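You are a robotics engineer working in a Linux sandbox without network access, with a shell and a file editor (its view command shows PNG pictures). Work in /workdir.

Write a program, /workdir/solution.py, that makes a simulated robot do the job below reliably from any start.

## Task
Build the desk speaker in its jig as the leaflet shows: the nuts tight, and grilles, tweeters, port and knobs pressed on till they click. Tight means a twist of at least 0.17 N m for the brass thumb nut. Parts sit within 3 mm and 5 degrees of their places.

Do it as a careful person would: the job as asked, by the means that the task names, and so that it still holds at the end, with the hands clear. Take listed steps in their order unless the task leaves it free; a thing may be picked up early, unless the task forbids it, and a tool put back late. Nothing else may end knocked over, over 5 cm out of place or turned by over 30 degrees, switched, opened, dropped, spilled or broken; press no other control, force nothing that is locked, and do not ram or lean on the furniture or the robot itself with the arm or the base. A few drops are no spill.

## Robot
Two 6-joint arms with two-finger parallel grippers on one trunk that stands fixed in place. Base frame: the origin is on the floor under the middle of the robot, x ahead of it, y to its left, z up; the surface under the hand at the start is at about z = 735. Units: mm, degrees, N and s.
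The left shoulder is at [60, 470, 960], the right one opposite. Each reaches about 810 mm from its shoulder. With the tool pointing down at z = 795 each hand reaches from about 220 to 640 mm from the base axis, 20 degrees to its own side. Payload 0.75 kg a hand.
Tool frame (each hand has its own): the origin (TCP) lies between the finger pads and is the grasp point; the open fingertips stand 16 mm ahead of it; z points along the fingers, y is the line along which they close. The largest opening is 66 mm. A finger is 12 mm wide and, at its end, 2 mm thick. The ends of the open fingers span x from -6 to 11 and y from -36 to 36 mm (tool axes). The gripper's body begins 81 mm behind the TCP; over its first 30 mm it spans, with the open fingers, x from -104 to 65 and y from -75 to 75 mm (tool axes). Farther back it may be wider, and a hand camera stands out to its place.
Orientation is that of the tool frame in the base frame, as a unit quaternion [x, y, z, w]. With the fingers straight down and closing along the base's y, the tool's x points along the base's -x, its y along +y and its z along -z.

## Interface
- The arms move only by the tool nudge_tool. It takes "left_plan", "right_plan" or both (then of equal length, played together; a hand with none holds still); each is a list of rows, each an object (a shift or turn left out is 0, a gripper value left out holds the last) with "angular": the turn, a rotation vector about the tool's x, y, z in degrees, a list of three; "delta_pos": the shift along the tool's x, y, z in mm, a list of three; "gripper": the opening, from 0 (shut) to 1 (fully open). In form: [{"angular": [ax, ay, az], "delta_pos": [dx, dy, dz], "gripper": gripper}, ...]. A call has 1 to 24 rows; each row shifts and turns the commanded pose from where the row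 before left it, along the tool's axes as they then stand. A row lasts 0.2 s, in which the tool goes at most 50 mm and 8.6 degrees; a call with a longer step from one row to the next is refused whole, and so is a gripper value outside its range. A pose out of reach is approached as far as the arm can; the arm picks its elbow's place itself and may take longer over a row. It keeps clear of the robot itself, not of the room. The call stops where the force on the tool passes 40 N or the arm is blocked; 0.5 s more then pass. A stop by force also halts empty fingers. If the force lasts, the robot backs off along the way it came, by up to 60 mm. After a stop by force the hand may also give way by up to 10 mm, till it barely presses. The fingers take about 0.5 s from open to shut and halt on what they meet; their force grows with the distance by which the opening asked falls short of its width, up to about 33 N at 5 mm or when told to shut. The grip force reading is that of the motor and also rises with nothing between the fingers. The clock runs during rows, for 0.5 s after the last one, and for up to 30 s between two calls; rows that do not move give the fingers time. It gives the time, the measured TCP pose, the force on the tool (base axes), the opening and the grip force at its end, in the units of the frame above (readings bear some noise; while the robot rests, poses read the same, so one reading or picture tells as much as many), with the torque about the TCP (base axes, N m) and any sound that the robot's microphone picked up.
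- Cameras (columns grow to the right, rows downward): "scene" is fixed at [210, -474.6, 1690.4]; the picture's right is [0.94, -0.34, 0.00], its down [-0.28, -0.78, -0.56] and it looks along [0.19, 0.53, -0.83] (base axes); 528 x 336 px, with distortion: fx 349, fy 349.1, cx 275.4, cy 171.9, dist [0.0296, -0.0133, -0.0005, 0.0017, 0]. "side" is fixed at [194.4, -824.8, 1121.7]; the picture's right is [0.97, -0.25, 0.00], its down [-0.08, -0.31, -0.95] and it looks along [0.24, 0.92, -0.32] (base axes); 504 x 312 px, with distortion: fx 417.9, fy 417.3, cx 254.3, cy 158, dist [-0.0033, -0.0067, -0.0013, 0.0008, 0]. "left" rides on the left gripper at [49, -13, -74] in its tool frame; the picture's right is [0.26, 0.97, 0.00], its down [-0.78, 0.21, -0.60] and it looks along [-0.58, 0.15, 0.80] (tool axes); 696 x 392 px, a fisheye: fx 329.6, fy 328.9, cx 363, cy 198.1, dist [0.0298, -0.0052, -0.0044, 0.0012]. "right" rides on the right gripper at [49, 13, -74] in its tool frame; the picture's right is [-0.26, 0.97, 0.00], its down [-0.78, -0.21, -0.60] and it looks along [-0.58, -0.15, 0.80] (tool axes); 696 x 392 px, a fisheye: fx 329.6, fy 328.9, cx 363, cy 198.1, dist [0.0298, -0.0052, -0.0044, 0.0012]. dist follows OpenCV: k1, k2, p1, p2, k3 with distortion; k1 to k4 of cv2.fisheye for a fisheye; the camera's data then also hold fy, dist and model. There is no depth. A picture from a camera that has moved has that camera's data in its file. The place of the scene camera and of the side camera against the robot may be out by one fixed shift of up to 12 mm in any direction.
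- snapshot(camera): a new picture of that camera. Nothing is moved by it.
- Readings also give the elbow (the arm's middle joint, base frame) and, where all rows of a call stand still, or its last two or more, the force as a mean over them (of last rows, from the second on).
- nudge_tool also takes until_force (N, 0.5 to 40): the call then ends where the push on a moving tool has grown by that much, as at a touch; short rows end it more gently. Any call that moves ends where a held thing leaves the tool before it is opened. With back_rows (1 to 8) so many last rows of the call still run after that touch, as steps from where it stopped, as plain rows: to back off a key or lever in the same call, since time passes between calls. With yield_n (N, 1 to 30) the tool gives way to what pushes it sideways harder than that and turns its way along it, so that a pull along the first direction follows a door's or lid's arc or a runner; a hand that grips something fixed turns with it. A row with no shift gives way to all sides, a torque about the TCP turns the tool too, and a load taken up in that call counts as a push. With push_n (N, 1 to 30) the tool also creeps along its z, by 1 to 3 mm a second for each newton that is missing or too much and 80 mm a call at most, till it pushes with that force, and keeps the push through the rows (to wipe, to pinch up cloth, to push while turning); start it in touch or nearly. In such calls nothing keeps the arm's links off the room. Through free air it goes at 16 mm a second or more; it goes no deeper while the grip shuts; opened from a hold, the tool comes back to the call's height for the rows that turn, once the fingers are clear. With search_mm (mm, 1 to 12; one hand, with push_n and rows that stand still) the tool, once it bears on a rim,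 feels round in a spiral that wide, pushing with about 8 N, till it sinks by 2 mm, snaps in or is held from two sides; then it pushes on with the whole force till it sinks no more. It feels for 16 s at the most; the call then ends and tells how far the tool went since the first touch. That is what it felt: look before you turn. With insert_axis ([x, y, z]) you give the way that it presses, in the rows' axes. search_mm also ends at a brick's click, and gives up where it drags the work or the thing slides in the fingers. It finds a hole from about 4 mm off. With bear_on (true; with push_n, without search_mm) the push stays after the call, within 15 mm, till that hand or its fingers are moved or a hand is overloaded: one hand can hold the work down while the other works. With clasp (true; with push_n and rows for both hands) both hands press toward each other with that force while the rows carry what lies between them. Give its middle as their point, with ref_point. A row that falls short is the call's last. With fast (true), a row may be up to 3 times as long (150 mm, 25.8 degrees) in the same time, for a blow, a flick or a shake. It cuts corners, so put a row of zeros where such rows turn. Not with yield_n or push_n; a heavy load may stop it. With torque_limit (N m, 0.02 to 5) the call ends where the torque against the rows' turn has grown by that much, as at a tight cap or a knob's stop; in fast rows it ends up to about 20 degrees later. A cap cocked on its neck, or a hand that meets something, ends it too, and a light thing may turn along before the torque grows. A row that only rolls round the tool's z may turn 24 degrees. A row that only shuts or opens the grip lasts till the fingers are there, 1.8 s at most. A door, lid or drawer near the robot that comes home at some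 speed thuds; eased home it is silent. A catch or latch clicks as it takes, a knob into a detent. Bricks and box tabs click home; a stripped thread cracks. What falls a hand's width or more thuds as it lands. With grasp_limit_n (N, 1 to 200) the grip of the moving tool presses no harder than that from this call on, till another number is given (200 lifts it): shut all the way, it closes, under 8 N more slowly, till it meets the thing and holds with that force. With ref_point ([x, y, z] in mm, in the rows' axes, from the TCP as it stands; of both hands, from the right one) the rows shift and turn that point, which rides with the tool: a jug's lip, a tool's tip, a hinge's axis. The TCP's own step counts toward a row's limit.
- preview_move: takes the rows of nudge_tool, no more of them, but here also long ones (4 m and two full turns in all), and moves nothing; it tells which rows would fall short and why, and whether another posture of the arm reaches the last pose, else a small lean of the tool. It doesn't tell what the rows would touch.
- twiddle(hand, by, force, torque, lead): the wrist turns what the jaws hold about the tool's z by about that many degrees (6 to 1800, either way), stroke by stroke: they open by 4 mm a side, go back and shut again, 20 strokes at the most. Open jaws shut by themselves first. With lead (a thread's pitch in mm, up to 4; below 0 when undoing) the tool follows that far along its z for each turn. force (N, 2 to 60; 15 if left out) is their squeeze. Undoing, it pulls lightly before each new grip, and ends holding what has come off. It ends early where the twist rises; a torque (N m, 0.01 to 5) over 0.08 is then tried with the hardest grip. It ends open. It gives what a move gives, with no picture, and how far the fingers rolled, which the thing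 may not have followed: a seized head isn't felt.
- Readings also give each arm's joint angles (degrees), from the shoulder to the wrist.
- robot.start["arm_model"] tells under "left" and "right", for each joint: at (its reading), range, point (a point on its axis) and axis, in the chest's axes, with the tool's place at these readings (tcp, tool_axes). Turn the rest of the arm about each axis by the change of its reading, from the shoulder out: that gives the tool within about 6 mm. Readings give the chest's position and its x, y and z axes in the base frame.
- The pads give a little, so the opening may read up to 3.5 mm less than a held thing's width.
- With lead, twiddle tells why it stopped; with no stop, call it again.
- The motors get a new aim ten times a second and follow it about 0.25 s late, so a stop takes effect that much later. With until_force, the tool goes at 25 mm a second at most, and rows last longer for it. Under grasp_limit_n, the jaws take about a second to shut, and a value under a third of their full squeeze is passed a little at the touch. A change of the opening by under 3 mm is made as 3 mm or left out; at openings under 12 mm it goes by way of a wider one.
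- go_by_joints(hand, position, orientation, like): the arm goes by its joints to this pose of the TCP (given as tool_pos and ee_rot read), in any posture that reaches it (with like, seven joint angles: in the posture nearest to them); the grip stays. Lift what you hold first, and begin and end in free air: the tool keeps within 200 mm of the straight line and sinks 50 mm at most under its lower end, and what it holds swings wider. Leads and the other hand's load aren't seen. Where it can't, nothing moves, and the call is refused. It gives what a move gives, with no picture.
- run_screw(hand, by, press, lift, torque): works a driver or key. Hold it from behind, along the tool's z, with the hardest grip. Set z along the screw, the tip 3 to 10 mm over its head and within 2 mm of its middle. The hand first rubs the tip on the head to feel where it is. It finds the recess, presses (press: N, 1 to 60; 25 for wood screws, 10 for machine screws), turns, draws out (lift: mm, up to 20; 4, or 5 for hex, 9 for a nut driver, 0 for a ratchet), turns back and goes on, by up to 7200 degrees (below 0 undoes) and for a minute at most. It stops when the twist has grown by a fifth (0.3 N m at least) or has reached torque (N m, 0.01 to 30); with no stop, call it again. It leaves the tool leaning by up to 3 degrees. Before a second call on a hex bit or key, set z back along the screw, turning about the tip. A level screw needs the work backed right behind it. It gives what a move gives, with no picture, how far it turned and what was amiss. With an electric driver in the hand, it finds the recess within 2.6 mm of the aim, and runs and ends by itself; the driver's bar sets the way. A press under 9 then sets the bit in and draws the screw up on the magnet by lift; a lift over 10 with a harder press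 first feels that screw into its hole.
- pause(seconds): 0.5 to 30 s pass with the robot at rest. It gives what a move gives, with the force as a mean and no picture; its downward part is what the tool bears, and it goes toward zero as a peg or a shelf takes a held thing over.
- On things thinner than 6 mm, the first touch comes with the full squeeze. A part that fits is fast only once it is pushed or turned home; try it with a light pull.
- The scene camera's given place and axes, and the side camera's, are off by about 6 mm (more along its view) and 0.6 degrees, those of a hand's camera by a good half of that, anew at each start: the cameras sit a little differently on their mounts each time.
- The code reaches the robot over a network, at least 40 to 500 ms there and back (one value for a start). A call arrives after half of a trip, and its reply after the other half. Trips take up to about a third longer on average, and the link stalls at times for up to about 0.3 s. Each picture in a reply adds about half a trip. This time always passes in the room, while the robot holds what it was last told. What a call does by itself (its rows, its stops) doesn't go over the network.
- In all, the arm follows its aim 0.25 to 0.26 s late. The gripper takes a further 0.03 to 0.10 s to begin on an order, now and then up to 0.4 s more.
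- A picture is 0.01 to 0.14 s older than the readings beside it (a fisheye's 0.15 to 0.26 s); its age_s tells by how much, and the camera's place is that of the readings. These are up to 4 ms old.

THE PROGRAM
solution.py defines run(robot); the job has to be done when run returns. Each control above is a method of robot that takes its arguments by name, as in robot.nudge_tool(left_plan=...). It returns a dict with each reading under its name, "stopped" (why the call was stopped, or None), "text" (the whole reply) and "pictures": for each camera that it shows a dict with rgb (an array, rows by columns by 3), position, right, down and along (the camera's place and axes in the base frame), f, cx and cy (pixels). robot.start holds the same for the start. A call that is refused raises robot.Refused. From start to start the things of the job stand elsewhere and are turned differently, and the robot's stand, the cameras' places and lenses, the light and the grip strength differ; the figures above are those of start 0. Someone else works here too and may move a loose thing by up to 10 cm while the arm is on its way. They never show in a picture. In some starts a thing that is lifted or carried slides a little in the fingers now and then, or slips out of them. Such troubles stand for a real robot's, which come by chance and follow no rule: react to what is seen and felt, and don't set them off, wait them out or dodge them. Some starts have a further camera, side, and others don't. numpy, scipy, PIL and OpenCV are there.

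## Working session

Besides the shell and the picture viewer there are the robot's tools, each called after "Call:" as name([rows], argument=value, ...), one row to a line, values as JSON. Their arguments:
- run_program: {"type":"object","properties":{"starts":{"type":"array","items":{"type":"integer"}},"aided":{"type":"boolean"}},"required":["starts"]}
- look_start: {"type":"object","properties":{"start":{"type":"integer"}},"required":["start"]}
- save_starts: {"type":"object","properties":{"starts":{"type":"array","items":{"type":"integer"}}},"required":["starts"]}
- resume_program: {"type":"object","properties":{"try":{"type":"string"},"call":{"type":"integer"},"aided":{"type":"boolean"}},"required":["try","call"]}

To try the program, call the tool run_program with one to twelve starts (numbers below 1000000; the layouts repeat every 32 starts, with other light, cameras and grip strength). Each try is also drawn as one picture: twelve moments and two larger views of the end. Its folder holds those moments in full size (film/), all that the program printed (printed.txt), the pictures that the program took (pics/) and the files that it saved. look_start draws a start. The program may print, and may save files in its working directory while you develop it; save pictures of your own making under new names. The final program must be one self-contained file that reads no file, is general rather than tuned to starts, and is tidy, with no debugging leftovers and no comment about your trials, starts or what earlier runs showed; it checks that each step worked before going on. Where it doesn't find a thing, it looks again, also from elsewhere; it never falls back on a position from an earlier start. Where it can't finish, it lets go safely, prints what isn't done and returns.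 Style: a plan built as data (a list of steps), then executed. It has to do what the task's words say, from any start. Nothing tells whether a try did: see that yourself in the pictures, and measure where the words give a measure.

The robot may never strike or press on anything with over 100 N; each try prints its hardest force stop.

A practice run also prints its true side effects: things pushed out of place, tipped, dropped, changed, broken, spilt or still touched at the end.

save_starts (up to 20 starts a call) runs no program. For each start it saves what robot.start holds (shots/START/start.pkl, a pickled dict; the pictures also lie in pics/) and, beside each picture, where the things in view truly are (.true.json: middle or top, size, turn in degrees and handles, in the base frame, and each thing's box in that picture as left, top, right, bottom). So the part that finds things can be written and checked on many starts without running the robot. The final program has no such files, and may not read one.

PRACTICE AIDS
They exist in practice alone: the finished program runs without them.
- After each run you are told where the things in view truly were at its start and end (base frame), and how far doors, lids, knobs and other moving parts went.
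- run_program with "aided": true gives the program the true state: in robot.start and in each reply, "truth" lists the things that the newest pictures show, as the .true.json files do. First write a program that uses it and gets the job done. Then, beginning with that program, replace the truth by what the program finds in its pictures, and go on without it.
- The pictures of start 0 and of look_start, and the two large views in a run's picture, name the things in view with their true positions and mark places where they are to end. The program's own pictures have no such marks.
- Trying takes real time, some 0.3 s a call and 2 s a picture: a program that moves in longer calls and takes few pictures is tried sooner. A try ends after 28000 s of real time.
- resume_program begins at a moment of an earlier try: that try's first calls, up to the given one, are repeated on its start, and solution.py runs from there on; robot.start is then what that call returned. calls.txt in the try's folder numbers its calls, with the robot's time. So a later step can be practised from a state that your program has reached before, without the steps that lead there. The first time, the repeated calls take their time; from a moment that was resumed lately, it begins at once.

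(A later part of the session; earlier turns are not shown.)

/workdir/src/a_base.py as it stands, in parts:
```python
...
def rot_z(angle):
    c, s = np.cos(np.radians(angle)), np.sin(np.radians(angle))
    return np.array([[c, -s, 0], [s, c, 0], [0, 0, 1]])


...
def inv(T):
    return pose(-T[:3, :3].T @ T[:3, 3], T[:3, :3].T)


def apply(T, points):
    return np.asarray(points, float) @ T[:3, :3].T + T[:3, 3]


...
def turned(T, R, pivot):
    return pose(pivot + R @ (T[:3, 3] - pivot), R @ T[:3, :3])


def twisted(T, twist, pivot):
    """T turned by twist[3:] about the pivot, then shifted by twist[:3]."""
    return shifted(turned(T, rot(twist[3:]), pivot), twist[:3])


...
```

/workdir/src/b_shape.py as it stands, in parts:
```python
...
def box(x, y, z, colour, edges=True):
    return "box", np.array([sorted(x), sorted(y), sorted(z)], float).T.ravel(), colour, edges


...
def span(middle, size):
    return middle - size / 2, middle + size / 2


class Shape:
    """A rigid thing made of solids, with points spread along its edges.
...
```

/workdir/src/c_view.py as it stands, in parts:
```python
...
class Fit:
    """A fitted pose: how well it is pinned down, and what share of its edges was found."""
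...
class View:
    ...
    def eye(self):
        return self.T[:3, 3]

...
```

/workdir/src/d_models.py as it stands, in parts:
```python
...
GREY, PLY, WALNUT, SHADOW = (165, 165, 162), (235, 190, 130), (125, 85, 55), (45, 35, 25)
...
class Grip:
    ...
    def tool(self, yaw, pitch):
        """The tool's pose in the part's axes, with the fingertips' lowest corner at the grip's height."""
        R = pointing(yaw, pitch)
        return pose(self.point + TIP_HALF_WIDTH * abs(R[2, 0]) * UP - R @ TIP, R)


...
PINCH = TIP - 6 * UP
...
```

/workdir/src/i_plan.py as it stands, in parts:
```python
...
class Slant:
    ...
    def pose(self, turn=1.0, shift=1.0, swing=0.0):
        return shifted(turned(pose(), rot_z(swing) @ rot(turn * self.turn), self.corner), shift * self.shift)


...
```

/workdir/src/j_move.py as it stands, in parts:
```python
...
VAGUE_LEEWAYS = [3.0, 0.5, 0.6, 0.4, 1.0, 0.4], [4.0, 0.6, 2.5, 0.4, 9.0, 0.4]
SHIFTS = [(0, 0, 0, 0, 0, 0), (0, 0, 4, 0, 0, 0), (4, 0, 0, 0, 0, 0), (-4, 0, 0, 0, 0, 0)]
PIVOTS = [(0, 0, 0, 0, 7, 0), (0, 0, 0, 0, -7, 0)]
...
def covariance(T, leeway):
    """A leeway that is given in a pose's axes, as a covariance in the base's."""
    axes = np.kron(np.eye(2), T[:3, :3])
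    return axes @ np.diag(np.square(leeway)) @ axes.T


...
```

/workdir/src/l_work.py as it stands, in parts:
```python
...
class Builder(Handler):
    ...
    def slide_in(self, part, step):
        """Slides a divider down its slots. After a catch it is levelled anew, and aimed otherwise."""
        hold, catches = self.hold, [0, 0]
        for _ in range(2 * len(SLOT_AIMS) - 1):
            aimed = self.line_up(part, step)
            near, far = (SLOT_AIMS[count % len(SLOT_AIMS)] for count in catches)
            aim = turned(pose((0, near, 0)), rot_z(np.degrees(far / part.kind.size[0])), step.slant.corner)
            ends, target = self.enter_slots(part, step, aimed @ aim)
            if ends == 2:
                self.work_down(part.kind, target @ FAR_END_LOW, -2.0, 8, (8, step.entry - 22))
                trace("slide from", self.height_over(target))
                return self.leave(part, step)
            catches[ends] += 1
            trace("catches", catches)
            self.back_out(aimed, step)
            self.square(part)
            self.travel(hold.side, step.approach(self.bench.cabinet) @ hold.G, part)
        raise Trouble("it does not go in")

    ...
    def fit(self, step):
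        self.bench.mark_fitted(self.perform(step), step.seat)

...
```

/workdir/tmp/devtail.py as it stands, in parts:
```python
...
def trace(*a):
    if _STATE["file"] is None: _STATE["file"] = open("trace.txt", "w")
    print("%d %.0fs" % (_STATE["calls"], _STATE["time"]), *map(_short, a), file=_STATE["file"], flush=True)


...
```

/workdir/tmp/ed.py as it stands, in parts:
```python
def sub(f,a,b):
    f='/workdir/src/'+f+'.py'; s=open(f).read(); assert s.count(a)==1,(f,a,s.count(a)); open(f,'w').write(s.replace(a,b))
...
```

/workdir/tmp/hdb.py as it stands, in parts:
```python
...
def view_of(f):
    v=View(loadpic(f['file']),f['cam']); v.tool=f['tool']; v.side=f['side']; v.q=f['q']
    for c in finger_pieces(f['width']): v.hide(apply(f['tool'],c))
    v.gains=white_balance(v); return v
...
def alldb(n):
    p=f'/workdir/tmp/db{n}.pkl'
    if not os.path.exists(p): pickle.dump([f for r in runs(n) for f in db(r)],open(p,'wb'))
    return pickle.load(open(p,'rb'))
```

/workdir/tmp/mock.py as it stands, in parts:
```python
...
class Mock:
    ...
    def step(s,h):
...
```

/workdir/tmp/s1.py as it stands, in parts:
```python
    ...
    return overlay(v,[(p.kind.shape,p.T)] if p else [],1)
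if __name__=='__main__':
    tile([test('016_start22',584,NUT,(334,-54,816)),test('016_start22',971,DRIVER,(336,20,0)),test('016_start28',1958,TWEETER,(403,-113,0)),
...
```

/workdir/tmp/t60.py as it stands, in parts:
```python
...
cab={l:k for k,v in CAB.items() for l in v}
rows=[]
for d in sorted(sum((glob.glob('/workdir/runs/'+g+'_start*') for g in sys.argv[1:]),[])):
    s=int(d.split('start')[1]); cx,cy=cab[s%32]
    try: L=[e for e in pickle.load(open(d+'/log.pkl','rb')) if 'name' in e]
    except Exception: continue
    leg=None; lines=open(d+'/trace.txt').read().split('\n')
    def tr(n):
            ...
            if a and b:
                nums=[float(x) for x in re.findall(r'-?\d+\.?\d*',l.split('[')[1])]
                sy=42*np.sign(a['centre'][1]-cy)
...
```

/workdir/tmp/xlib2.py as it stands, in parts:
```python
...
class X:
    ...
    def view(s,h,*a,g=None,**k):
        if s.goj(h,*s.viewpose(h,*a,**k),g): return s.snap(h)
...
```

```bash
cd /workdir/tmp; cat > t61.py <<'E'
"""t61.py RUNGLOB: bias of the divider's believed pose against the picture's updates"""
import pickle,sys,glob,re,numpy as np
exec(open('t60.py').read().split('rows=[]')[0].split('\n',1)[1])
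nums=lambda s:[float(x) for x in re.findall(r'-?\d+\.?\d*',s)]
for d in sorted(sum((glob.glob('/workdir/runs/'+g+'_start*') for g in sys.argv[1:]),[])):
    s=int(d.split('start')[1]); cx,cy=cab[s%32]
    try: L=[e for e in pickle.load(open(d+'/log.pkl','rb')) if 'name' in e]
    except Exception: continue
    leg=None; lines=open(d+'/trace.txt').read().split('\n')
    def tr(n):
        for e in L[n-1::-1][:3]:
            for t in e.get('reply',{}).get('truth',[]):
                if 'divider' in t['name'] and abs(t['centre'][0]-cx)<25 and abs(t['centre'][1]-cy)<60 and t['centre'][2]>810: return t
    for i,l in enumerate(lines):
        w=l.split()
        if len(w)<3: continue
        if w[2]=='LEG': leg=w[3:8]; k=0; up=np.zeros(6); tag=''
        if w[2]=='squared': up=np.zeros(6); tag=''
        if w[2]=='held' and leg[0]=='divider':
            v=nums(l.split('divider')[1]); sl=v[8]>v[0]+.12
            up+=v[9:15] if sl else v[2:8]; tag+=' %s%.2f/%.2f'%('S' if sl else 't',v[0],v[8])
        if w[2]=='corner' and leg[0]=='divider':
            n=int(w[0]); a=tr(n); k+=1
            if a and k<4:
                v=nums(l.split('[')[1])
                bx,bz=a['centre'][0]-cx+2.4-v[0],a['centre'][2]-833-(v[2]-50)
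                if abs(bx)>2 or abs(bz)>2.5 or 'S' in tag: print(d.split('/')[-1].replace('_start',':'),n,leg[3][0],leg[4],k,'bias x%+.1f z%+.1f t%d | up x%+.1f z%+.1f ry%+.1f'%(bx,bz,a['tilt'],up[0],up[2],up[4]),tag)
E
python t61.py 016 017 018; grep -n "DIVIDER" ../src/d_models.py; sed -n '/^def slab/,/^$/p' ../src/b_shape.py
```

```text
016:13 106 l 0 1 bias x+0.8 z-2.6 t8 | up x+2.6 z-4.6 ry+0.2  S0.52/0.95
016:29 81 l 16 1 bias x+2.3 z+0.3 t9 | up x+1.6 z-0.7 ry+1.5  t0.88/0.88
016:30 99 l 24 1 bias x+2.3 z-0.6 t9 | up x+2.3 z-1.8 ry+1.1  t0.94/0.94
016:30 127 l 16 1 bias x-0.1 z+3.9 t9 | up x+0.4 z-0.7 ry+0.6  t0.73/0.81
016:31 105 l 0 1 bias x+3.9 z-8.1 t8 | up x+1.2 z+1.1 ry+5.3  t0.91/0.98 t0.97/0.97
016:6 96 l 24 1 bias x+4.5 z-1.7 t7 | up x+0.1 z-0.2 ry-0.7  t0.78/0.79
016:6 117 l 24 2 bias x+3.7 z+0.4 t9 | up x-1.0 z-0.8 ry-0.0  t0.71/0.77 t0.71/0.78
016:6 163 l 24 3 bias x+3.9 z-3.0 t7 | up x-1.1 z-6.8 ry-8.5  S0.50/0.82 t0.75/0.79
016:6 314 l 24 1 bias x+4.1 z-2.2 t8 | up x+0.3 z-1.0 ry-0.5  t0.76/0.84 t0.74/0.77
016:6 336 l 24 2 bias x+3.8 z-4.1 t7 | up x-1.6 z-5.7 ry-5.2  S0.63/0.83 t0.78/0.77
016:6 358 l 24 3 bias x+2.7 z+1.0 t9 | up x-1.4 z-0.7 ry-0.8  t0.70/0.77 t0.74/0.76
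016:6 389 l 0 1 bias x+4.5 z-6.5 t7 | up x+2.5 z+5.9 ry+16.7  S0.31/0.89 t0.93/0.94
016:8 82 l 16 1 bias x+3.4 z-1.6 t9 | up x+1.8 z-3.0 ry+0.7  S0.80/0.95 t0.90/0.94 t0.94/0.94 t0.96/0.95
016:8 105 l 16 2 bias x+2.3 z-2.4 t9 | up x-1.2 z-4.6 ry-0.4  S0.76/0.94 t0.95/0.94 t0.93/0.94
016:8 126 l 16 3 bias x+1.8 z-2.0 t8 | up x-1.3 z-3.7 ry-0.8  S0.82/0.97 t0.94/0.94
017:19 105 l 16 1 bias x+2.5 z+0.0 t9 | up x+1.8 z-1.0 ry+5.2  t0.94/0.97 t0.94/0.93
017:2 75 l 8 1 bias x+2.2 z-2.0 t9 | up x+2.0 z-0.6 ry+0.5  t0.87/0.87
018:32 155 l 0 1 bias x+1.7 z-4.7 t8 | up x+2.9 z-4.1 ry-0.1  S0.75/0.88 t0.80/0.82
018:33 78 l 0 1 bias x+2.0 z-1.1 t9 | up x+0.1 z-0.0 ry+0.7  t0.87/0.90
018:33 105 l 0 1 bias x+0.0 z+2.8 t9 | up x-1.7 z+5.1 ry+1.0  S0.81/0.95
018:35 103 l 16 1 bias x+4.4 z-1.3 t8 | up x+1.8 z-0.9 ry-0.3  t0.83/0.87
018:35 126 l 16 2 bias x+3.0 z+1.5 t9 | up x-0.6 z-0.6 ry+0.6  t0.79/0.84 t0.79/0.83
018:36 84 l 16 1 bias x+4.6 z-4.5 t9 | up x+3.7 z-5.0 ry-0.4  S0.73/0.89
018:36 105 l 16 2 bias x+4.2 z-4.5 t8 | up x-1.8 z-6.6 ry-0.9  S0.71/0.85 t0.88/0.88
018:36 125 l 16 3 bias x+4.9 z-5.0 t7 | up x-1.7 z-7.2 ry-3.1  S0.67/0.90 t0.89/0.91
018:36 294 l 16 1 bias x+6.7 z-4.9 t8 | up x-6.9 z+1.5 ry-3.8  S0.53/0.76 t0.84/0.86
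018:36 313 l 16 2 bias x+5.4 z-5.7 t7 | up x-1.8 z-8.1 ry-9.8  S0.47/0.81 t0.85/0.88
018:36 335 l 16 3 bias x+5.7 z+26.2 t36 | up x+1.5 z-0.4 ry-0.2  t0.39/0.48 t0.41/0.47
018:36 370 l 0 1 bias x+2.5 z-2.1 t8 | up x+1.9 z-0.9 ry+4.0  t0.89/0.94 t0.89/0.90
018:37 120 l 28 1 bias x+3.4 z-0.7 t9 | up x+2.6 z-1.8 ry+1.0  t0.98/0.98
018:37 141 l 28 2 bias x+2.0 z+0.0 t10 | up x-1.5 z-0.7 ry-0.5  t0.94/0.95 t0.93/0.94
018:48 85 l 20 1 bias x+2.7 z-1.6 t8 | up x+0.4 z-0.6 ry+0.0  t0.79/0.82
018:48 116 r 8 1 bias x+3.4 z-7.3 t8 | up x+6.1 z-6.3 ry-0.2  S0.66/0.86 t0.84/0.86
018:48 172 l 20 1 bias x+2.5 z-2.8 t8 | up x-0.3 z-0.6 ry+0.3  t0.86/0.88
018:55 124 l 0 1 bias x+1.8 z-1.4 t9 | up x+3.4 z-2.2 ry+0.5  S0.50/0.81 t0.81/0.81
141:DIVIDER = Kind("divider", Shape([box(span(0, 120), span(0, 4.9), (0, 60), PLY)], 2.0, plain=True),
165:                 (60, 120.8, 50), (150, 115, 70), 180, [], foot=DIVIDER.foot)
```

```bash
cd /workdir; cat src/c_view.py | sed -n 60,165p
```

```text
    def on_level(self, pixels, z):
        rays = self.rays(pixels)
        return self.eye + rays * ((z - self.eye[2]) / np.minimum(rays[..., 2:], -1e-3))

    def sample(self, pixels, image=None):
        image = self.image if image is None else image
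        grid = np.asarray(pixels, np.float32).reshape(len(pixels), -1, 2)
        values = cv2.remap(image, grid, None, cv2.INTER_LINEAR, borderMode=cv2.BORDER_REPLICATE)
        return values.reshape(np.shape(pixels)[:-1] + image.shape[2:])

    def shows(self, pixels):
        u = np.clip(np.rint(pixels), 0, self.size - 1).astype(int)
        return self.free[u[..., 1], u[..., 0]] > 0

    def hide(self, corners, margin=7):
        """Takes a convex piece of the hand out of what the picture is said to show."""
        along = np.linspace(0, 1, 6)[:, None, None, None]
        pixels = self.project((corners[:, None] * along + corners[None] * (1 - along)).reshape(-1, 3))
        hull = cv2.convexHull(np.rint(pixels).astype(np.int32))
        cv2.fillConvexPoly(self.free, hull, 0)
        cv2.polylines(self.free, [hull], True, 0, margin)

    def normals(self, points, tangents):
        pixels = self.project(points)
        along = unit(self.project(points + 0.1 * tangents) - pixels)
        return pixels, np.c_[-along[:, 1], along[:, 0]]

    def edge_offsets(self, pixels, normals, steps, reach):
        """How far along its normal each edge lies in the picture, and how marked it is."""
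        offsets = np.arange(-reach - 1.5, reach + 1.6, 0.5)
        line = pixels[:, None] + offsets[None, :, None] * normals[:, None]
        aside = np.c_[normals[:, 1], -normals[:, 0]][:, None]
        profile = sum(self.sample(line + k * aside) for k in (-1.2, 0, 1.2)) / 3
        change = profile[:, 2:] - profile[:, :-2]
        size = np.linalg.norm(change, axis=2)
        agreement = np.einsum("nkc,nc->nk", change, steps) / (size + 1e-3) + ~steps.any(1)[:, None]
        slope = size * np.clip(0.25 + 1.5 * agreement, 0, 1) * self.shows(line[:, 1:-1])
        middle = slope[:, 1:-1]
        peak = (middle >= slope[:, :-2]) & (middle > slope[:, 2:])
        marked = middle / (np.linalg.norm(profile[:, 2:-2], axis=2) + 60)
        merit = np.minimum(marked, 0.1) * peak * np.exp(-0.8 * (offsets[2:-2] / reach) ** 2)
        i, k = np.arange(len(pixels)), merit.argmax(1)
        a, b, c = slope[i, k], slope[i, k + 1], slope[i, k + 2]
        fine = np.clip(0.25 * (c - a) / np.maximum(2 * b - a - c, 1e-6), -0.3, 0.3)
        return offsets[2:-2][k] + fine, marked[i, k] * peak[i, k]

    def fit(self, shape, start, leeway, pivot=None, others=(), reaches=(6, 3, 2), prior=None):
        """Moves the shape from its start pose onto the picture's edges.

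        leeway: how far the pose may be from the prior, as a twist about the pivot."""
        prior = start if prior is None else prior
        pivot = prior[:3, 3] if pivot is None else pivot
        stiffness = np.diag(1 / np.square(leeway)) if np.ndim(leeway) == 1 else np.linalg.inv(leeway)
        twist = twist_between(prior, start, pivot)
        for reach in reaches:
            T = twisted(prior, twist, pivot)
            rows, steps = shape.seen(self, T, others)
            if len(rows) < 6:
                return Fit(T)
            points = apply(T, rows[:, :3])
            pixels, normals = self.normals(points, rows[:, 3:6] @ T[:3, :3].T)
            offsets, marked = self.edge_offsets(pixels, normals, steps, reach)
            pull = np.stack([((self.project(points + 0.1 * e) - pixels) * normals).sum(1) * 10
                             for e in np.eye(3)], 1)
            J = np.hstack([pull, np.radians(np.cross(points - pivot - twist[:3], pull))])
            trust = np.clip((marked - 0.012) / 0.04, 0, 1) * min(1.0, 60 / len(rows))
            change = np.zeros(6)
            for scale in np.geomspace(reach, max(0.5, reach / 6), 7):
                weight = trust / (1 + ((offsets - J @ change) / scale) ** 2) ** 2 / max(0.5, reach / 6) ** 2
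                information = J.T @ (J * weight[:, None])
                change = np.linalg.solve(information + stiffness, J.T @ (weight * offsets) - stiffness @ twist)
            twist = twist_between(prior, twisted(T, change, pivot + twist[:3]), pivot)
        found = (np.abs(offsets - J @ change) < 1.0) & (marked > 0.02)
        return Fit(twisted(prior, twist, pivot), information, found.mean(), int(found.sum()))

    def best_shifts(self, shape, T, radius, others=(), count=1):
        """The shifts in the picture that lay most of the shape's edges on matching ones."""
        rows, steps = shape.seen(self, T, others, most=300)
        if len(rows) < 6:
            return []
        pick = np.linspace(0, len(rows) - 1, min(len(rows), 250)).astype(int)
        rows, steps = rows[pick], steps[pick]
        pixels, normals = self.normals(apply(T, rows[:, :3]), rows[:, 3:6] @ T[:3, :3].T)
        slopes = self.slopes[WIDEST_SEARCH - radius:, WIDEST_SEARCH - radius:]
        total = np.zeros((radius + 1, radius + 1), np.float32)
        for (u, v), normal, step in zip(np.rint(pixels).astype(int), normals, steps):
            patch = slopes[v:v + 2 * radius + 1:2, u:u + 2 * radius + 1:2]
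            across = patch[..., :3] * np.float32(normal[0]) + patch[..., 3:] * np.float32(normal[1])
            total += np.clip(across @ np.float32(step) if step.any() else np.abs(across).sum(2) / 2, -0.01, 0.03)
        peaks = np.argwhere(total == cv2.dilate(total, np.ones((5, 5))))
        peaks = peaks[np.argsort(-total[tuple(peaks.T)])[:count]]
        return [(total[v, u] / len(rows) / 0.03, pixels.mean(0), 2.0 * np.array([u, v]) - radius)
                for v, u in peaks]

    def search(self, shape, prior, leeway, pivot, radius, others=(), variants=(), tries=2):
        """Fits a shape that may be far from its prior in the picture."""
        starts = []
        for T in (prior, *variants):
            for score, middle, shift in self.best_shifts(shape, T, radius, others, tries):
                a, b = self.rays([middle, middle + shift])
                starts.append((score, turned(T, rot(np.degrees(np.cross(a, b))), self.eye)))
        starts.sort(key=lambda start: -start[0])
        fits = [self.fit(shape, T, leeway, pivot, others, (12, 8, 5, 3, 2), prior) for _, T in starts[:tries]]
        return max(fits, key=lambda fit: fit.share, default=Fit(prior))
```

```bash
cd /workdir/tmp; cat hdb.py; sed -n 100,223p ../src/d_models.py
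```

```text
"""database of fits with prior and truth"""
from dev import *
import os,re
KINDS={k.name:k for k in (BATTERY,AMPLIFIER,DIVIDER,PAD,BAFFLE,NUT,DRIVER,GRILLE,TWEETER,PORT,KNOB)}
NAMES.update(port='port',knob='knob')
def nums(s): return np.array([float(x) for x in re.findall(r'-?\d+\.?\d*',s)])
def db(run):
    L=pickle.load(open(f'/workdir/runs/{run}/log.pkl','rb'))
    files=sorted((f for f in glob.glob(f'/workdir/runs/{run}/pics/*.png') if not os.path.basename(f).startswith('000')),key=lambda f:int(os.path.basename(f).split('_')[0]))
    tr={}; legs=[]
    for l in open(f'/workdir/runs/{run}/trace.txt'):
        w=l.split()
        if len(w)<3 or not w[0].isdigit(): continue
        if w[2] in('sight','held','seated'): tr[(int(w[0]),w[2])]=(w[3],nums(' '.join(w[4:])))
        if w[2]=='LEG': legs.append((int(w[0]),w[3],w[5],w[6],int(w[7])))
    k=-1; out=[]; width={}; truth=[]; lastleg=None
    for l in L:
        if l.get('name')=='snapshot' and 'reply' in l: k+=1
        if 'reply' in l:
            width.update({h:l['reply'][h+'_width'] for h in SIDES if h+'_width' in l['reply']}); truth=l['reply'].get('truth',truth)
        if 'fit' in l:
            f=dict(l,run=run,file=files[k],width=width[l['side']],truth=truth)
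            if (l['call'],l['fit']) in tr:
                f['name'],n=tr[(l['call'],l['fit'])]; f['n']=n; kind=KINDS[f['name']]; T=l['poses'][0]
                f['leg']=[g for g in legs if g[0]<l['call']][-1]
                c=apply(T,kind.middle); cands=[t for t in truth if NAMES[kind.name] in t['name'] and np.linalg.norm(np.array(t['centre'])-c)<40]
                f['true']=min(cands,key=lambda t:np.linalg.norm(np.array(t['centre'])-c)) if cands else None
                if l['fit']=='held':
                    f['slid']=n[8]>n[0]+.12; tw=np.kron(np.eye(2),l['tool'][:3,:3])@(n[9:15] if f['slid'] else n[2:8]); pads=apply(l['tool'],PINCH)
                    f['prior']=turned(shifted(T,-tw[:3]),rot(tw[3:]).T,pads); f['first']=f['leg']!=lastleg; lastleg=f['leg']
            out.append(f)
    return out
def view_of(f):
    v=View(loadpic(f['file']),f['cam']); v.tool=f['tool']; v.side=f['side']; v.q=f['q']
    for c in finger_pieces(f['width']): v.hide(apply(f['tool'],c))
    v.gains=white_balance(v); return v
def crop(f,T,z,half,size=330,things=None,label=''):
    v=view_of(f); c=v.project(apply(T,(0,0,z))); r=max(12,half*329/np.linalg.norm(apply(T,(0,0,z))-v.eye)); s=size/2/r
    if things: im=overlay(v,things,s,(c[0]-r,c[1]-r,c[0]+r+1,c[1]+r+1))[:size,:size]
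    else:
        im=(255*(loadpic(f['file'])['rgb']/255.)**.75).astype(np.uint8)[...,::-1]
        im=cv2.warpAffine(im,np.array([[s,0,-(c[0]-r)*s],[0,s,-(c[1]-r)*s]]),(size,size),flags=cv2.INTER_CUBIC)
    im=np.ascontiguousarray(im); cv2.putText(im,'%s %d %s %s'%(f['run'][4:].replace('start',''),f['call'],f['fit'],label),(3,12),0,.42,(0,255,255),1); return im
def runs(n): return sorted((os.path.basename(d) for d in glob.glob(f'/workdir/runs/{n}_start*') if os.path.isdir(d)),key=lambda r:int(r.split('start')[1]))
def alldb(n):
    p=f'/workdir/tmp/db{n}.pkl'
    if not os.path.exists(p): pickle.dump([f for r in runs(n) for f in db(r)],open(p,'wb'))
    return pickle.load(open(p,'rb'))


class ToppledKind(Kind):
    """A round part as it lies on its side or on its top. The fingers take it across its widest rim, or by its ends."""

    def __init__(self, kind, tilt):
        shape, width, grips = Toppled(kind.shape, tilt), kind.size[0], []
        pinch = apply(shape.P, (kind.grips[0].point + kind.level * UP) / 2)
        for yaw, pitch in product((0, 180), TOPPLED_PITCHES):
            R = pointing(yaw, pitch)
            point = pinch + R @ (TIP - PINCH) - TIP_HALF_WIDTH * abs(R[2, 0]) * UP
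            grips.append(Grip((*point[:2], max(point[2], 1.5)), width, (yaw,), (pitch,)))
        if 80 < tilt < 100:
            grips.append(Grip((0, 0, width / 2 - 5), 2 * shape.high[0], (90, -90)))
        size, period = ((width,), 15) if tilt == 180 else (2 * shape.high[:2], 360)
        super().__init__(f"toppled {kind.name}", shape, (pinch[2], *size), kind.colour, period, grips)
        self.tilt = tilt


def round_kind(name, solids, level, diameter, colour, grip_height, plain=False, **more):
    return Kind(name, Shape(solids, 1.5, plain), (level, diameter), colour, 15, [Grip((0, 0, grip_height), diameter)], **more)


CABINET = Kind("cabinet", Shape(cabinet_solids()), (RIM, 140, 280), (150, 110, 70), 180, [])
CLOSED_CABINET = Shape(closed_cabinet_solids())
# One finger goes into the port's hole, and the more it slants, the farther forward.
BAFFLE = Kind("baffle", Shape(baffle_solids()), (9, 140, 280), PLY, 360,
              [Grip((-53.8, s * pitch / 6, pitch / 20 - 1), 32.5, (s * 90,), (pitch,), 0.4 * max(0, pitch - 28))
               for s in SIGNS for pitch in (0, 8, 16, 24, 28, 32, 36)], foot=TABLE + 20, weight=2.0)
# By one of its shafts the amplifier can be held from any side on which the other is out of the fingers' way.
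SHAFT_GRIPS = [Grip(rot_z(yaw) @ (3, 0, 0) + (8, s * 16, 63), 6, (yaw,), (26, 30, 34, 38, 42, 46), 8.0)
               for s in SIGNS for yaw in range(-90 * s - 105, -90 * s + 106, 15)]
AMPLIFIER = Kind("amplifier", Shape(amplifier_solids(), 2.0, plain=True), (1.6, 44.4, 56.8), (70, 125, 85), 360,
                 [Grip((8, 0, 12), 47.4, (0, 180)), Grip((4, 0, 17), 47.4, (0, 180), cost=0.8),
                  Grip((8, 0, 62), 38, (0, 180), cost=3.5), *SHAFT_GRIPS])
BATTERY = Kind("battery", Shape([box(span(0, 34.7), span(0, 63.2), (1, 18.3), BLUE),
                                 box(span(0, 16.4), span(0, 50.8), (18.3, 18.6), WHITE)], 2.0),
               (17, 37, 66), (100, 150, 210), 180,
               [Grip((0, y, z), 37, (90,), cost=0.03 * abs(y) + 0.2 * (z - 9))
                for y in (0, 10, -10, 20, -20, 26, -26) for z in (9, 12)], weight=0.9)
# Held off its middle, a divider's near end shows to the camera.
DIVIDER = Kind("divider", Shape([box(span(0, 120), span(0, 4.9), (0, 60), PLY)], 2.0, plain=True),
               (60, 120.8, 6), PLY, 180,
               [Grip((-30, 0, z), 6, pitches=OUTWARD_PITCHES, cost=0.1 * (z - 35)) for z in (35, 43)],
               foot=TABLE + 5, crisp=False)
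PAD = Kind("pad", pad_shape(45.5), (28, 78, 46), FOAM, 180,
           [Grip((x, 0, z), 44, pitches=[pitch for pitch in PITCHES if abs(x - 0.85 * pitch) <= 22],
                 cost=0.02 * abs(x) + 0.4 * (z - 18)) for x in (0, 7, -7, 14, -14) for z in (18, 21)],
           weight=0.0, squeeze=LIGHT_SQUEEZE, crisp=False)
NUT = round_kind("nut", [cylinder(0, 0, (0, 3), 10, BRASS, False), cylinder(0, 0, (3, 12.2), 24.5, BRASS),
                         spot(0, 0, 12.2, 6, (130, 100, 30))], 12.2, 24.5, BRASS, 3.0, plain=True, squeeze=LIGHT_SQUEEZE)
DRIVER = round_kind("driver", [cylinder(0, 0, (0, 11), 32, BLACK), cylinder(0, 0, (11, 16), 33, BLACK, False),
                               cylinder(0, 0, (16, 21.6), 38, BLACK, False), cylinder(0, 0, (21.6, 29.1), 51.6, SILVER),
                               spot(0, 0, 32.1, 42, SILVER)], 29.1, 51.6, SILVER, 22.0, plain=True)
GRILLE = round_kind("grille", [cylinder(0, 0, (0, 14.2), 58, (45, 45, 45))], 14.2, 58, (60, 60, 60), 5.0, rim=50)
TWEETER = round_kind("tweeter", [cylinder(0, 0, (0, 10.5), 23, BLACK), cylinder(0, 0, (10.5, 19), 32.3, SILVER),
                                 spot(0, 0, 19, 21.4, DOME), cylinder(0, 0, (19, 24), 8, DOME, False)],
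                     19, 32.3, (130, 130, 130), 11.5, rim=27)
PORT = round_kind("port", [cylinder(0, 0, (0, 35.4), 27.4, BLACK), cylinder(0, 0, (35.4, 42.1), 39, (50, 48, 46)),
                           spot(0, 0, 42.1, 26.9, (12, 12, 12))], 42.1, 39, BLACK, 35.5, rim=31)
KNOB = round_kind("knob", [cylinder(0, 0, (0, 15.5), 20.2, RED)], 15.5, 20.2, RED, 5.0, rim=8)

RACK_SLOTS = (22, -22)
RACK = Shape([box(span(0, 84), (y + s * 3.5, y + s * 13), (-5, 18), WALNUT, False) for s in SIGNS for y in RACK_SLOTS])
FULL_RACK = Kind("divider rack", Shape(RACK.solids + [box(span(0, 120.8), span(y, 6), (0, 60), PLY) for y in RACK_SLOTS]),
                 (60, 120.8, 50), (150, 115, 70), 180, [], foot=DIVIDER.foot)
REST = Shape([box(span(0, 96), span(0, 94), (-20, -0.1), PLY)])
JIG = Shape([box((u * 41, u * 86), (s * 105, s * 161), (0, 17), PLY) for u in SIGNS for s in SIGNS])

# ---------------------------------------------------------------------------------------------
# The hand, in tool axes
# ---------------------------------------------------------------------------------------------

MIRROR = {"left": 1, "right": -1}
FULL_OPENING = 66.0
TIP = np.array([4.5, 0.0, 15.0])
TIP_HALF_WIDTH = 5.0
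PINCH = TIP - 6 * UP
# Sections through a finger: z, its two ends along x, and its two faces outward of the opening.
FINGER = [(14.3, (-0.5, 9.5), (0.0, 1.8)), (-38.0, (-19.0, 20.1), (4.8, 22.9)),
          (-50.0, (-23.5, 28.0), (5.0, 36.0)), (-81.0, (-34.0, 30.0), (6.0, 38.0))]
# The undersides of the left hand's body, its far bracket and its camera: two ends as x and z, and the span along y.
HAND_FACES = [((-32, -81), (34, -81), (-75, 75)), ((-32, -105), (-104, -98), (-25, 25)),
              ((34, -86), (57, -69), (-30, 1)), ((57, -69), (76, -85), (-30, 1))]


def finger_pieces(width):
    """The corners of the convex pieces of both fingers."""
    return [np.array([(x, s * (width / 2 + y), z) for z, xs, ys in pair for x in xs for y in ys])
            for s in SIGNS for pair in zip(FINGER, FINGER[1:])]


class FingerOutline:
    """The dark outline of the open fingers, as a hand's own camera sees it."""

    def __init__(self, width):
        (z0, x0, y0), (z1, x1, y1) = FINGER[:2]
        lines = [((x1[0], y1[0], z1), (x0[0], y0[0], z0), 18), ((x0[0], y0[0], z0), (x0[1], y0[0], z0), 4),
                 ((x0[1], y0[1] * 0.7, z0), (x1[1], y1[1], z1), 22)]
        rows = []
        for s in SIGNS:
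            for start, end, count in lines:
                start, end = ((np.add(p, (0, width / 2, 0))) * (1, s, 1) for p in (start, end))
                along = np.linspace(0, 1, count + 2)[1:-1, None]
                rows.append(np.c_[start + along * (end - start), np.tile(-s * unit(end - start), (count, 1))])
        self.rows = np.vstack(rows)

    def seen(self, view, T, others=(), most=None):
        return self.rows, unit(np.ones((len(self.rows), 3)))


@cache
def hand_points(side, width):
    """Points spread over the fingers and over the underside of the hand's body."""
    points = []
    for (z0, xs0, ys0), (z1, xs1, ys1) in zip(FINGER, FINGER[1:]):
        for s in np.linspace(0, 1, int((z0 - z1) / 3.5)):
            xs, ys = np.add(xs0, s * np.subtract(xs1, xs0)), np.add(ys0, s * np.subtract(ys1, ys0))
            points += [(x, sign * (width / 2 + y), z0 + s * (z1 - z0))
                       for x in np.linspace(*xs, 5) for y in ys for sign in SIGNS]
    for start, end, ys in HAND_FACES:
        points += [(x, MIRROR[side] * y, z) for x, z in np.linspace(start, end, 7)
                   for y in np.linspace(*ys, 5 + (ys[1] - ys[0]) // 12)]
    return np.array(points)
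```

```bash
cd /workdir/tmp; cat > d1.py <<'E'
from hdb import *
exec(open('t60.py').read().split('rows=[]')[0].split('\n',1)[1])
cases=[]
for n in ('016','017','018'):
    D=alldb(n)
    for i,f in enumerate(D):
        if f['fit']=='held' and f.get('name')=='divider' and f['leg'][2]=='slide_in' and f['true'] and D[i+1]['fit']=='host' and f['true']['tilt']<14:
            s=int(f['run'].split('start')[1]); f['cab']=np.array([*cab[s%32],735.]); f['host']=D[i+1]['poses'][0]
            if f['first']: cases.append(f)
pickle.dump(cases,open('d1.pkl','wb')); print(len(cases))
E
python d1.py; cat > d2.py <<'E'
from hdb import *
cases=pickle.load(open('d1.pkl','rb'))
def err(f,T):
    C=f['host']; c=apply(inv(C)@T,(0,0,30.5)); t=np.array(f['true']['centre'])-f['cab']
    R=(inv(C)@T)[:3,:3]
    return np.r_[c-t,np.degrees(np.arcsin(R[2,0]))-f['true']['tilt']]
def variant(view,f,shape,leeways,margin=.12):
    T,pads=f['prior'],apply(view.tool,PINCH); axes=np.kron(np.eye(2),view.tool[:3,:3])
    tight,loose=(covariance(T,l) for l in leeways)
    best=max(Fit(T,share=0.3),view.fit(shape,T,tight,pads,(),(8,5,3,2)),key=lambda fit:fit.share)
    slid=max((view.fit(shape,twisted(T,axes@tw,pads),loose,pads,(),(12,8,5,3,2),T) for tw in SHIFTS+PIVOTS),key=lambda fit:fit.share)
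    return (slid if slid.share>best.share+margin else best).T
sh=lambda t,l=120,h=60:Shape([box(span(0,l),span(0,t),(0,h),PLY)],2.0,plain=True)
V={'now':(sh(4.9),VAGUE_LEEWAYS),'5.1':(sh(5.1),VAGUE_LEEWAYS),
   'pin':(sh(5.0),([3,.5,.1,.4,1,.4],[4,.6,.1,.4,9,.4])),
   'pinx':(sh(5.0),([.1,.5,2,.4,1,.4],[.1,.6,4,.4,9,.4]))}
if __name__=='__main__':
    E={k:[] for k in ['prior',*V]}
    for f in cases:
        v=view_of(f); E['prior'].append(err(f,f['prior']))
        for k,a in V.items(): E[k].append(err(f,variant(v,f,*a)))
        print(f['run'].replace('_start',':'),f['call'],f['leg'][4],' | '.join('%+.1f %+.1f %+.0f'%tuple(E[k][-1][[0,2,3]]) for k in E))
    for k in E: e=np.array(E[k]); print(k,'median',np.median(e,0).round(1),'sd',e.std(0).round(1),'p90',np.percentile(abs(e-np.median(e,0)),90,0).round(1))
E
time python d2.py
```

```text
54
016:6 92 24 -3.6 +1.0 +0 | -3.9 +1.4 +1 | -2.9 +1.2 +1 | -3.2 +1.5 +1 | -3.5 +1.9 +1
016:6 308 24 -2.6 -0.1 -0 | -3.0 +0.3 -0 | -2.3 +0.1 -0 | -2.4 +0.1 -0 | -2.6 +0.4 -0
016:6 382 0 +2.8 +21.5 -2 | -2.3 +6.8 -18 | -1.6 +5.1 -19 | -3.4 +13.0 -17 | +0.2 +3.5 -21
016:8 73 16 -0.1 -0.1 +0 | -3.0 +1.1 -0 | -1.7 -0.6 -1 | -1.9 -1.0 -1 | -0.2 -2.0 -1
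016:8 172 0 -0.2 +0.4 +0 | -0.1 -0.1 -1 | +0.1 +0.1 -0 | +0.0 -0.0 -1 | -0.4 +2.0 -0
016:11 73 0 -0.0 -0.1 +0 | -0.5 -0.7 -1 | -0.2 -0.8 -0 | -0.4 -0.6 -0 | -0.0 -1.8 -1
016:11 116 0 -0.2 +0.2 +0 | -1.2 -0.2 -1 | -1.0 -0.3 -0 | -1.1 -0.4 -0 | -0.1 -3.0 -1
016:13 72 0 +1.9 -1.4 +0 | -0.0 -1.4 -0 | +0.0 -1.2 -0 | +0.1 -1.8 -0 | +2.2 -6.8 -1
016:13 101 0 +2.8 -2.4 +0 | -0.5 +1.7 +0 | -0.0 +0.0 +0 | +0.6 -2.9 +0 | +2.2 +4.2 +1
016:14 92 0 -0.3 -0.7 +0 | -0.1 -0.6 -0 | +0.1 -0.6 +0 | +0.0 -0.6 -0 | -0.5 +1.4 +0
016:14 118 0 -1.1 +0.0 +0 | -1.0 -0.1 -0 | -0.7 -0.1 +0 | -0.8 -0.1 +0 | -1.3 +1.4 +0
016:15 139 0 -0.7 +0.4 +0 | -0.6 +0.2 -0 | -0.4 -0.0 -0 | -0.5 +0.1 -0 | -0.8 +1.0 -0
016:15 168 0 -0.6 +1.4 -1 | -0.7 +1.2 -1 | -0.4 +1.2 -1 | -0.6 +1.3 -1 | -0.6 +1.6 -1
016:20 73 0 +0.2 -0.5 +0 | -1.1 -1.1 -1 | -0.8 -1.3 -1 | -0.9 -1.3 -1 | +0.5 -5.6 -1
016:20 101 0 +0.9 +0.2 +0 | -0.6 -0.3 -0 | -0.2 -0.2 -0 | -0.3 -0.3 -0 | +1.3 -5.3 -1
016:22 81 0 +0.2 +1.9 +2 | -1.6 +0.5 -0 | -1.2 +0.4 -0 | -1.4 +0.3 -0 | +0.1 -2.4 -1
016:22 110 0 -0.1 +0.9 +0 | -0.8 +1.1 -0 | -0.6 +0.9 +0 | -0.6 +0.7 +0 | -0.0 -0.8 -0
016:28 117 20 +3.2 +1.0 +0 | -0.8 +0.2 -0 | -0.0 -0.3 -0 | -0.5 +0.2 -0 | +3.6 -5.6 -2
016:28 233 0 +1.9 -0.2 +0 | +0.4 -0.7 -0 | +0.5 -0.5 -1 | +0.6 -0.9 -1 | +2.2 -1.1 +2
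016:29 76 16 +0.7 +1.1 +0 | -1.3 +0.2 -1 | -0.5 -0.1 -1 | -0.9 +0.1 -1 | +0.7 -1.9 -1
016:29 103 0 +0.3 -0.1 +0 | -0.6 -0.5 -0 | -0.4 -0.7 -0 | -0.5 -0.6 -0 | +0.7 -4.9 -0
016:30 96 24 +0.7 +0.6 +0 | -2.4 +0.2 -1 | -1.8 -0.1 -1 | -1.8 -0.4 -1 | +0.5 -2.4 -2
016:30 122 16 +0.3 -5.6 -1 | -0.4 -5.4 -1 | +0.6 -5.6 -1 | +0.2 -5.9 -1 | -0.0 -4.5 -1
016:31 71 0 -1.0 -0.4 +0 | -0.7 -0.7 -0 | -0.3 -0.7 -0 | -0.5 -0.7 -0 | -1.3 +2.0 -0
016:31 99 0 -1.0 +12.0 +6 | -3.0 +8.6 +2 | -1.5 +2.6 +0 | -3.2 +9.2 +2 | -1.0 +2.9 +1
017:2 71 8 -0.4 +2.4 +0 | -2.6 +2.1 -0 | -2.1 +1.9 -0 | -2.2 +1.8 -0 | -0.2 -1.0 -1
017:13 74 0 +1.9 -1.2 +0 | +0.2 -1.1 -0 | +0.3 -1.0 -0 | +0.4 -1.7 -0 | +2.0 -6.1 -1
017:19 99 16 +1.2 +3.4 +5 | -1.5 +0.9 +1 | -0.9 +0.7 +1 | -1.1 +0.7 +1 | +0.8 -0.6 +1
018:32 117 0 +2.1 +0.5 +0 | -0.6 +0.3 +0 | -0.5 +0.2 +0 | -0.5 +0.1 +0 | +2.2 -2.1 -1
018:32 149 0 +2.2 -0.4 +0 | -1.2 +3.0 +0 | -0.2 -0.5 -0 | -0.2 -0.9 -0 | +2.6 -3.3 +1
018:33 74 0 -1.2 +1.2 -0 | -1.4 +0.8 -1 | -1.0 +0.6 -1 | -1.3 +0.8 -1 | -1.3 +0.6 -1
018:33 101 0 -2.4 +1.7 -0 | -1.6 +1.6 -0 | +0.5 -5.0 -1 | -1.9 +1.5 -1 | -2.2 +0.4 -0
018:34 115 8 +0.3 +1.8 +0 | -1.0 +1.2 -1 | -0.5 +1.1 -0 | -0.8 +1.2 -0 | +0.4 -0.9 -1
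018:34 144 0 +0.2 +2.0 +0 | -0.7 +1.6 -1 | -0.4 +1.5 -0 | -0.6 +1.6 -0 | +0.5 -1.5 -1
018:35 99 16 -2.3 +0.8 +0 | -4.3 +1.0 +1 | -3.5 +0.9 +1 | -3.6 +0.7 +1 | -2.5 +1.2 +0
018:35 149 0 -1.5 -0.0 +0 | -1.9 +0.5 +0 | -1.1 +0.3 -0 | -1.6 +0.0 +0 | -1.6 +0.5 +0
018:36 80 16 +1.3 +1.2 -0 | -4.1 +4.6 +0 | -1.8 +0.8 -1 | -1.5 +0.4 -1 | +1.6 -2.7 -1
018:36 288 16 -13.9 +2.2 -3 | -7.5 +7.4 +2 | -5.9 +8.5 +3 | -5.9 +5.9 +1 | -13.5 -1.7 -3
018:36 364 0 +0.5 +4.4 +4 | -1.5 +2.6 +0 | -1.1 +2.6 +1 | -1.3 +2.2 +0 | +0.6 -0.4 +1
018:37 115 28 +0.7 +1.6 +0 | -2.7 +0.9 -1 | -1.9 +0.7 -1 | -2.2 +0.6 -1 | +0.6 -2.7 -2
018:37 187 16 +1.9 +1.0 +0 | -0.9 +0.4 -1 | -0.2 +0.1 -1 | -0.5 +0.1 -1 | +2.1 -3.8 -2
018:39 193 0 +0.8 -0.4 -0 | +0.4 -0.8 -1 | +0.6 -0.7 -1 | +0.5 -0.7 -1 | +0.8 -1.1 -1
018:39 215 0 +0.1 +1.0 -0 | +0.1 +1.0 -1 | +0.3 +0.9 -0 | +0.2 +0.9 -0 | +0.0 +1.8 -0
018:41 88 0 -0.6 +0.1 +0 | -0.9 +0.2 -0 | -0.7 -0.0 -0 | -0.7 -0.2 -0 | -0.6 -0.0 -0
018:41 117 0 -0.5 +0.2 +0 | -0.9 -0.2 -1 | -0.4 +0.1 -0 | -0.7 -0.3 -1 | -0.8 +1.2 -0
018:45 133 0 +0.1 -2.2 +0 | +0.0 -2.6 -1 | +0.1 -2.5 -1 | +0.1 -2.7 -1 | -0.1 -1.7 -1
018:45 163 0 +0.3 -1.6 +0 | +0.0 -1.9 -0 | +0.3 -1.8 -1 | +0.3 -2.2 -1 | -0.1 -0.7 -1
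018:48 81 20 -1.8 +0.9 +0 | -2.4 +1.2 +0 | -1.4 +1.2 -0 | -1.5 +0.5 -1 | -2.0 +1.8 +0
018:48 110 8 +4.6 +3.1 +1 | -2.7 +7.2 +1 | -0.8 +2.7 +1 | -0.5 +2.0 +0 | +4.4 +4.8 +1
018:48 166 20 -2.3 +1.3 +0 | -2.3 +1.8 -0 | -1.4 +1.6 +0 | -1.6 +1.1 -0 | -2.4 +2.6 +0
018:51 142 16 +4.3 +0.3 +0 | -1.2 -1.0 -1 | -0.6 -1.0 -1 | -0.8 -0.9 -1 | +4.9 -7.9 -2
018:51 172 8 +3.2 +0.5 +0 | -0.7 -0.9 -1 | -0.1 -1.0 -1 | -0.5 -0.8 -1 | +4.0 -6.0 -1
018:55 85 0 +2.0 -0.9 -0 | -0.5 -1.2 +0 | -0.4 -1.1 +0 | -0.5 -1.2 +0 | +2.3 -1.9 +1
018:55 117 0 +2.3 -0.3 +0 | -1.4 +1.1 -1 | -0.8 -0.9 -1 | -0.8 -1.1 -1 | +2.2 +3.1 +2
prior median [ 0.2 -0.3  0.4  0.2] sd [2.6 0.7 3.6 1.3] p90 [2.9 1.2 2.8 1.7]
now median [-1.  -0.5  0.4 -0.4] sd [1.4 0.8 2.4 2.5] p90 [2.  1.2 3.8 1.2]
5.1 median [-0.5 -0.5  0.  -0.4] sd [1.1 0.7 2.  2.5] p90 [1.4 1.2 2.6 1.1]
pin median [-0.7 -0.5  0.  -0.4] sd [1.2 0.8 2.7 2.3] p90 [1.6 1.1 2.6 1.1]
pinx median [ 0.1 -0.4 -0.9 -0.6] sd [2.6 0.8 2.9 2.9] p90 [3.3 1.1 4.9 1.8]
real	0m12.165s
user	0m12.176s
sys	0m0.076s
```

```bash
cd /workdir/tmp; cat > d3.py <<'E'
from d2 import *
print(cases[0]['true'])
V={'%.2f z%.1f'%(t,z):(sh(t),([3,.5,z,.4,1,.4],[4,.6,2.5,.4,9,.4])) for t in (5.0,5.1,5.2,5.3,5.4,5.5) for z in (.6,)}
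V.update({'%.2f low'%t:(sh(t),([3,.5,.3,.4,1,.4],[4,.6,.8,.4,9,.4])) for t in (5.1,5.2,5.3)})
E={k:[] for k in V}; P=[]
for f in cases:
    if (f['run'],f['call']) in (('016_start6',382),('018_start36',288)): continue
    v=view_of(f); P.append(f['leg'][4])
    for k,a in V.items(): E[k].append(err(f,variant(v,f,*a)))
P=np.array(P)
for k in E: e=np.array(E[k]); print(k,'median',np.median(e,0).round(1),'sd',e.std(0).round(2),'x min/max',e[:,0].min().round(1),e[:,0].max().round(1),'z',e[:,2].min().round(1),e[:,2].max().round(1),'pitched x',e[P>10,0].mean().round(1),'flat',e[P<10,0].mean().round(1))
E
python d3.py
```

```text
{'name': 'ply divider', 'centre': [534.0, -10.0, 850.0], 'size': [121.0, 6.0, 60.0], 'yaw': 0.0, 'tilt': 8, 'foot_top_z': [812.0, 888.0]}
5.00 z0.6 median [-0.7 -0.5  0.1 -0.5] sd [0.97 0.72 1.87 0.58] x min/max -3.9 0.5 z -5.5 8.7 pitched x -1.7 flat -0.6
5.10 z0.6 median [-0.5 -0.5 -0.  -0.4] sd [0.87 0.73 1.51 0.51] x min/max -3.5 0.6 z -5.6 2.7 pitched x -1.4 flat -0.4
5.20 z0.6 median [-0.3 -0.5 -0.1 -0.3] sd [0.8  0.73 1.5  0.52] x min/max -3.0 1.0 z -5.7 2.7 pitched x -0.9 flat -0.3
5.30 z0.6 median [-0.2 -0.5 -0.2 -0.2] sd [0.73 0.73 1.57 0.53] x min/max -2.6 1.4 z -5.6 2.5 pitched x -0.4 flat -0.1
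5.40 z0.6 median [-0.1 -0.5 -0.2 -0.1] sd [0.75 0.73 1.62 0.55] x min/max -2.2 1.8 z -5.6 2.4 pitched x 0.1 flat -0.1
5.50 z0.6 median [ 0.2 -0.2 -0.4 -0.1] sd [0.98 0.73 2.34 0.68] x min/max -2.2 3.0 z -6.5 2.5 pitched x 0.5 flat 0.2
5.10 low median [-0.6 -0.5 -0.  -0.4] sd [0.94 0.74 1.87 0.59] x min/max -3.3 0.6 z -5.9 9.3 pitched x -1.3 flat -0.5
5.20 low median [-0.4 -0.5  0.1 -0.3] sd [0.9  0.72 1.9  0.61] x min/max -3.3 1.1 z -5.9 9.5 pitched x -1.0 flat -0.4
5.30 low median [-0.3 -0.5  0.1 -0.1] sd [0.83 0.72 1.95 0.66] x min/max -3.2 1.5 z -5.8 9.7 pitched x -0.6 flat -0.3
```

```bash
cd /workdir/tmp; cat > e1.py <<'E'
exec(open('ed.py').read())
sub('d_models.py','span(0, 120), span(0, 4.9)','span(0, 120), span(0, 5.35)')
sub('l_work.py','''            aim = turned(pose((0, near, 0)), rot_z(np.degrees(far / part.kind.size[0])), step.slant.corner)
''','''            aim = turned(pose((-1.5 * (catches[1] % 2), near, 0)), rot_z(np.degrees(far / part.kind.size[0])), step.slant.corner)
''')
E
cat ed.py; python e1.py; for r in 32 33 34 35 37 39 41 45 48 51 55; do echo "== $r"; grep -E "^[0-9]+ [0-9]+s (LOST|TROUBLE|FAILED)" ../runs/018_start$r/trace.txt | grep -E "grille|tweeter|port|knob|driver|pad|amp|batt|baff" | cut -c1-110 | head -12; done
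```

```text
def sub(f,a,b):
    f='/workdir/src/'+f+'.py'; s=open(f).read(); assert s.count(a)==1,(f,a,s.count(a)); open(f,'w').write(s.replace(a,b))
def block(f,a,b,new):
    f='/workdir/src/'+f+'.py'; s=open(f).read(); assert s.count(a)==1,(f,a,s.count(a)); i=s.index(a); j=s.index(b,i+1) if b else len(s); open(f,'w').write(s[:i]+new+s[j:])
== 32
== 33
== 34
== 35
21 77s LOST battery it is not where it was
754 1718s LOST driver the fingers did not get hold of it
763 1737s LOST driver the fingers did not get hold of it
772 1758s LOST driver the fingers did not get hold of it
782 1781s LOST driver the fingers did not get hold of it
791 1803s LOST driver the fingers did not get hold of it
802 1830s LOST driver the fingers did not get hold of it
813 1857s LOST driver the fingers did not get hold of it
824 1883s LOST driver the fingers did not get hold of it
833 1902s LOST driver the fingers did not get hold of it
836 1907s FAILED driver the driver could not be brought to its place
842 1920s LOST driver the fingers did not get hold of it
== 37
25 78s LOST battery the fingers did not get hold of it
836 1692s TROUBLE grille it does not go in
1018 2028s TROUBLE tweeter it does not go in
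1093 2166s LOST knob it is not where it was
== 39
46 133s LOST amplifier it slipped out of the fingers
116 300s TROUBLE battery it sits askew
1097 2432s LOST knob it slipped out of the fingers
1139 2513s FAILED knob no knob is to be seen
== 41
46 114s LOST amplifier it is not where it was
51 128s LOST amplifier it is not where it was
790 1513s LOST driver it slipped out of the fingers
828 1578s FAILED driver no driver is to be seen
== 45
70 193s LOST battery the fingers did not get hold of it
1024 2346s LOST knob the fingers did not get hold of it
== 48
232 486s LOST pad it is not where it was
816 1750s TROUBLE tweeter it does not go in
== 51
1139 2373s TROUBLE knob it does not go in
1143 2378s LOST knob it is not where it was
1186 2461s FAILED knob no knob is to be seen
== 55
24 76s LOST battery the fingers did not get hold of it
34 95s LOST battery the fingers did not get hold of it
39 106s TROUBLE battery the left arm was stopped on its way
41 108s TROUBLE battery the left arm was stopped on its way
43 110s TROUBLE battery the left arm was stopped on its way
45 112s TROUBLE battery the left arm was stopped on its way
47 114s TROUBLE battery the left arm was stopped on its way
49 116s TROUBLE battery the left arm was stopped on its way
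51 118s TROUBLE battery the left arm was stopped on its way
51 118s FAILED battery the battery could not be brought to its place
877 1660s TROUBLE tweeter it does not click
948 1792s TROUBLE tweeter it does not go inTraceback (most recent call last):
  File "/workdir/tmp/e1.py", line 2, in <module>
    sub('d_models.py','span(0, 120), span(0, 4.9)','span(0, 120), span(0, 5.35)')
    ~~~^^^^^^^^^^^^^^^^^^^^^^^^^^^^^^^^^^^^^^^^^^^^^^^^^^^^^^^^^^^^^^^^^^^^^^^^^^
  File "<string>", line 2, in sub
FileNotFoundError: [Errno 2] No such file or directory: '/workdir/src/d_models.py.py'
```

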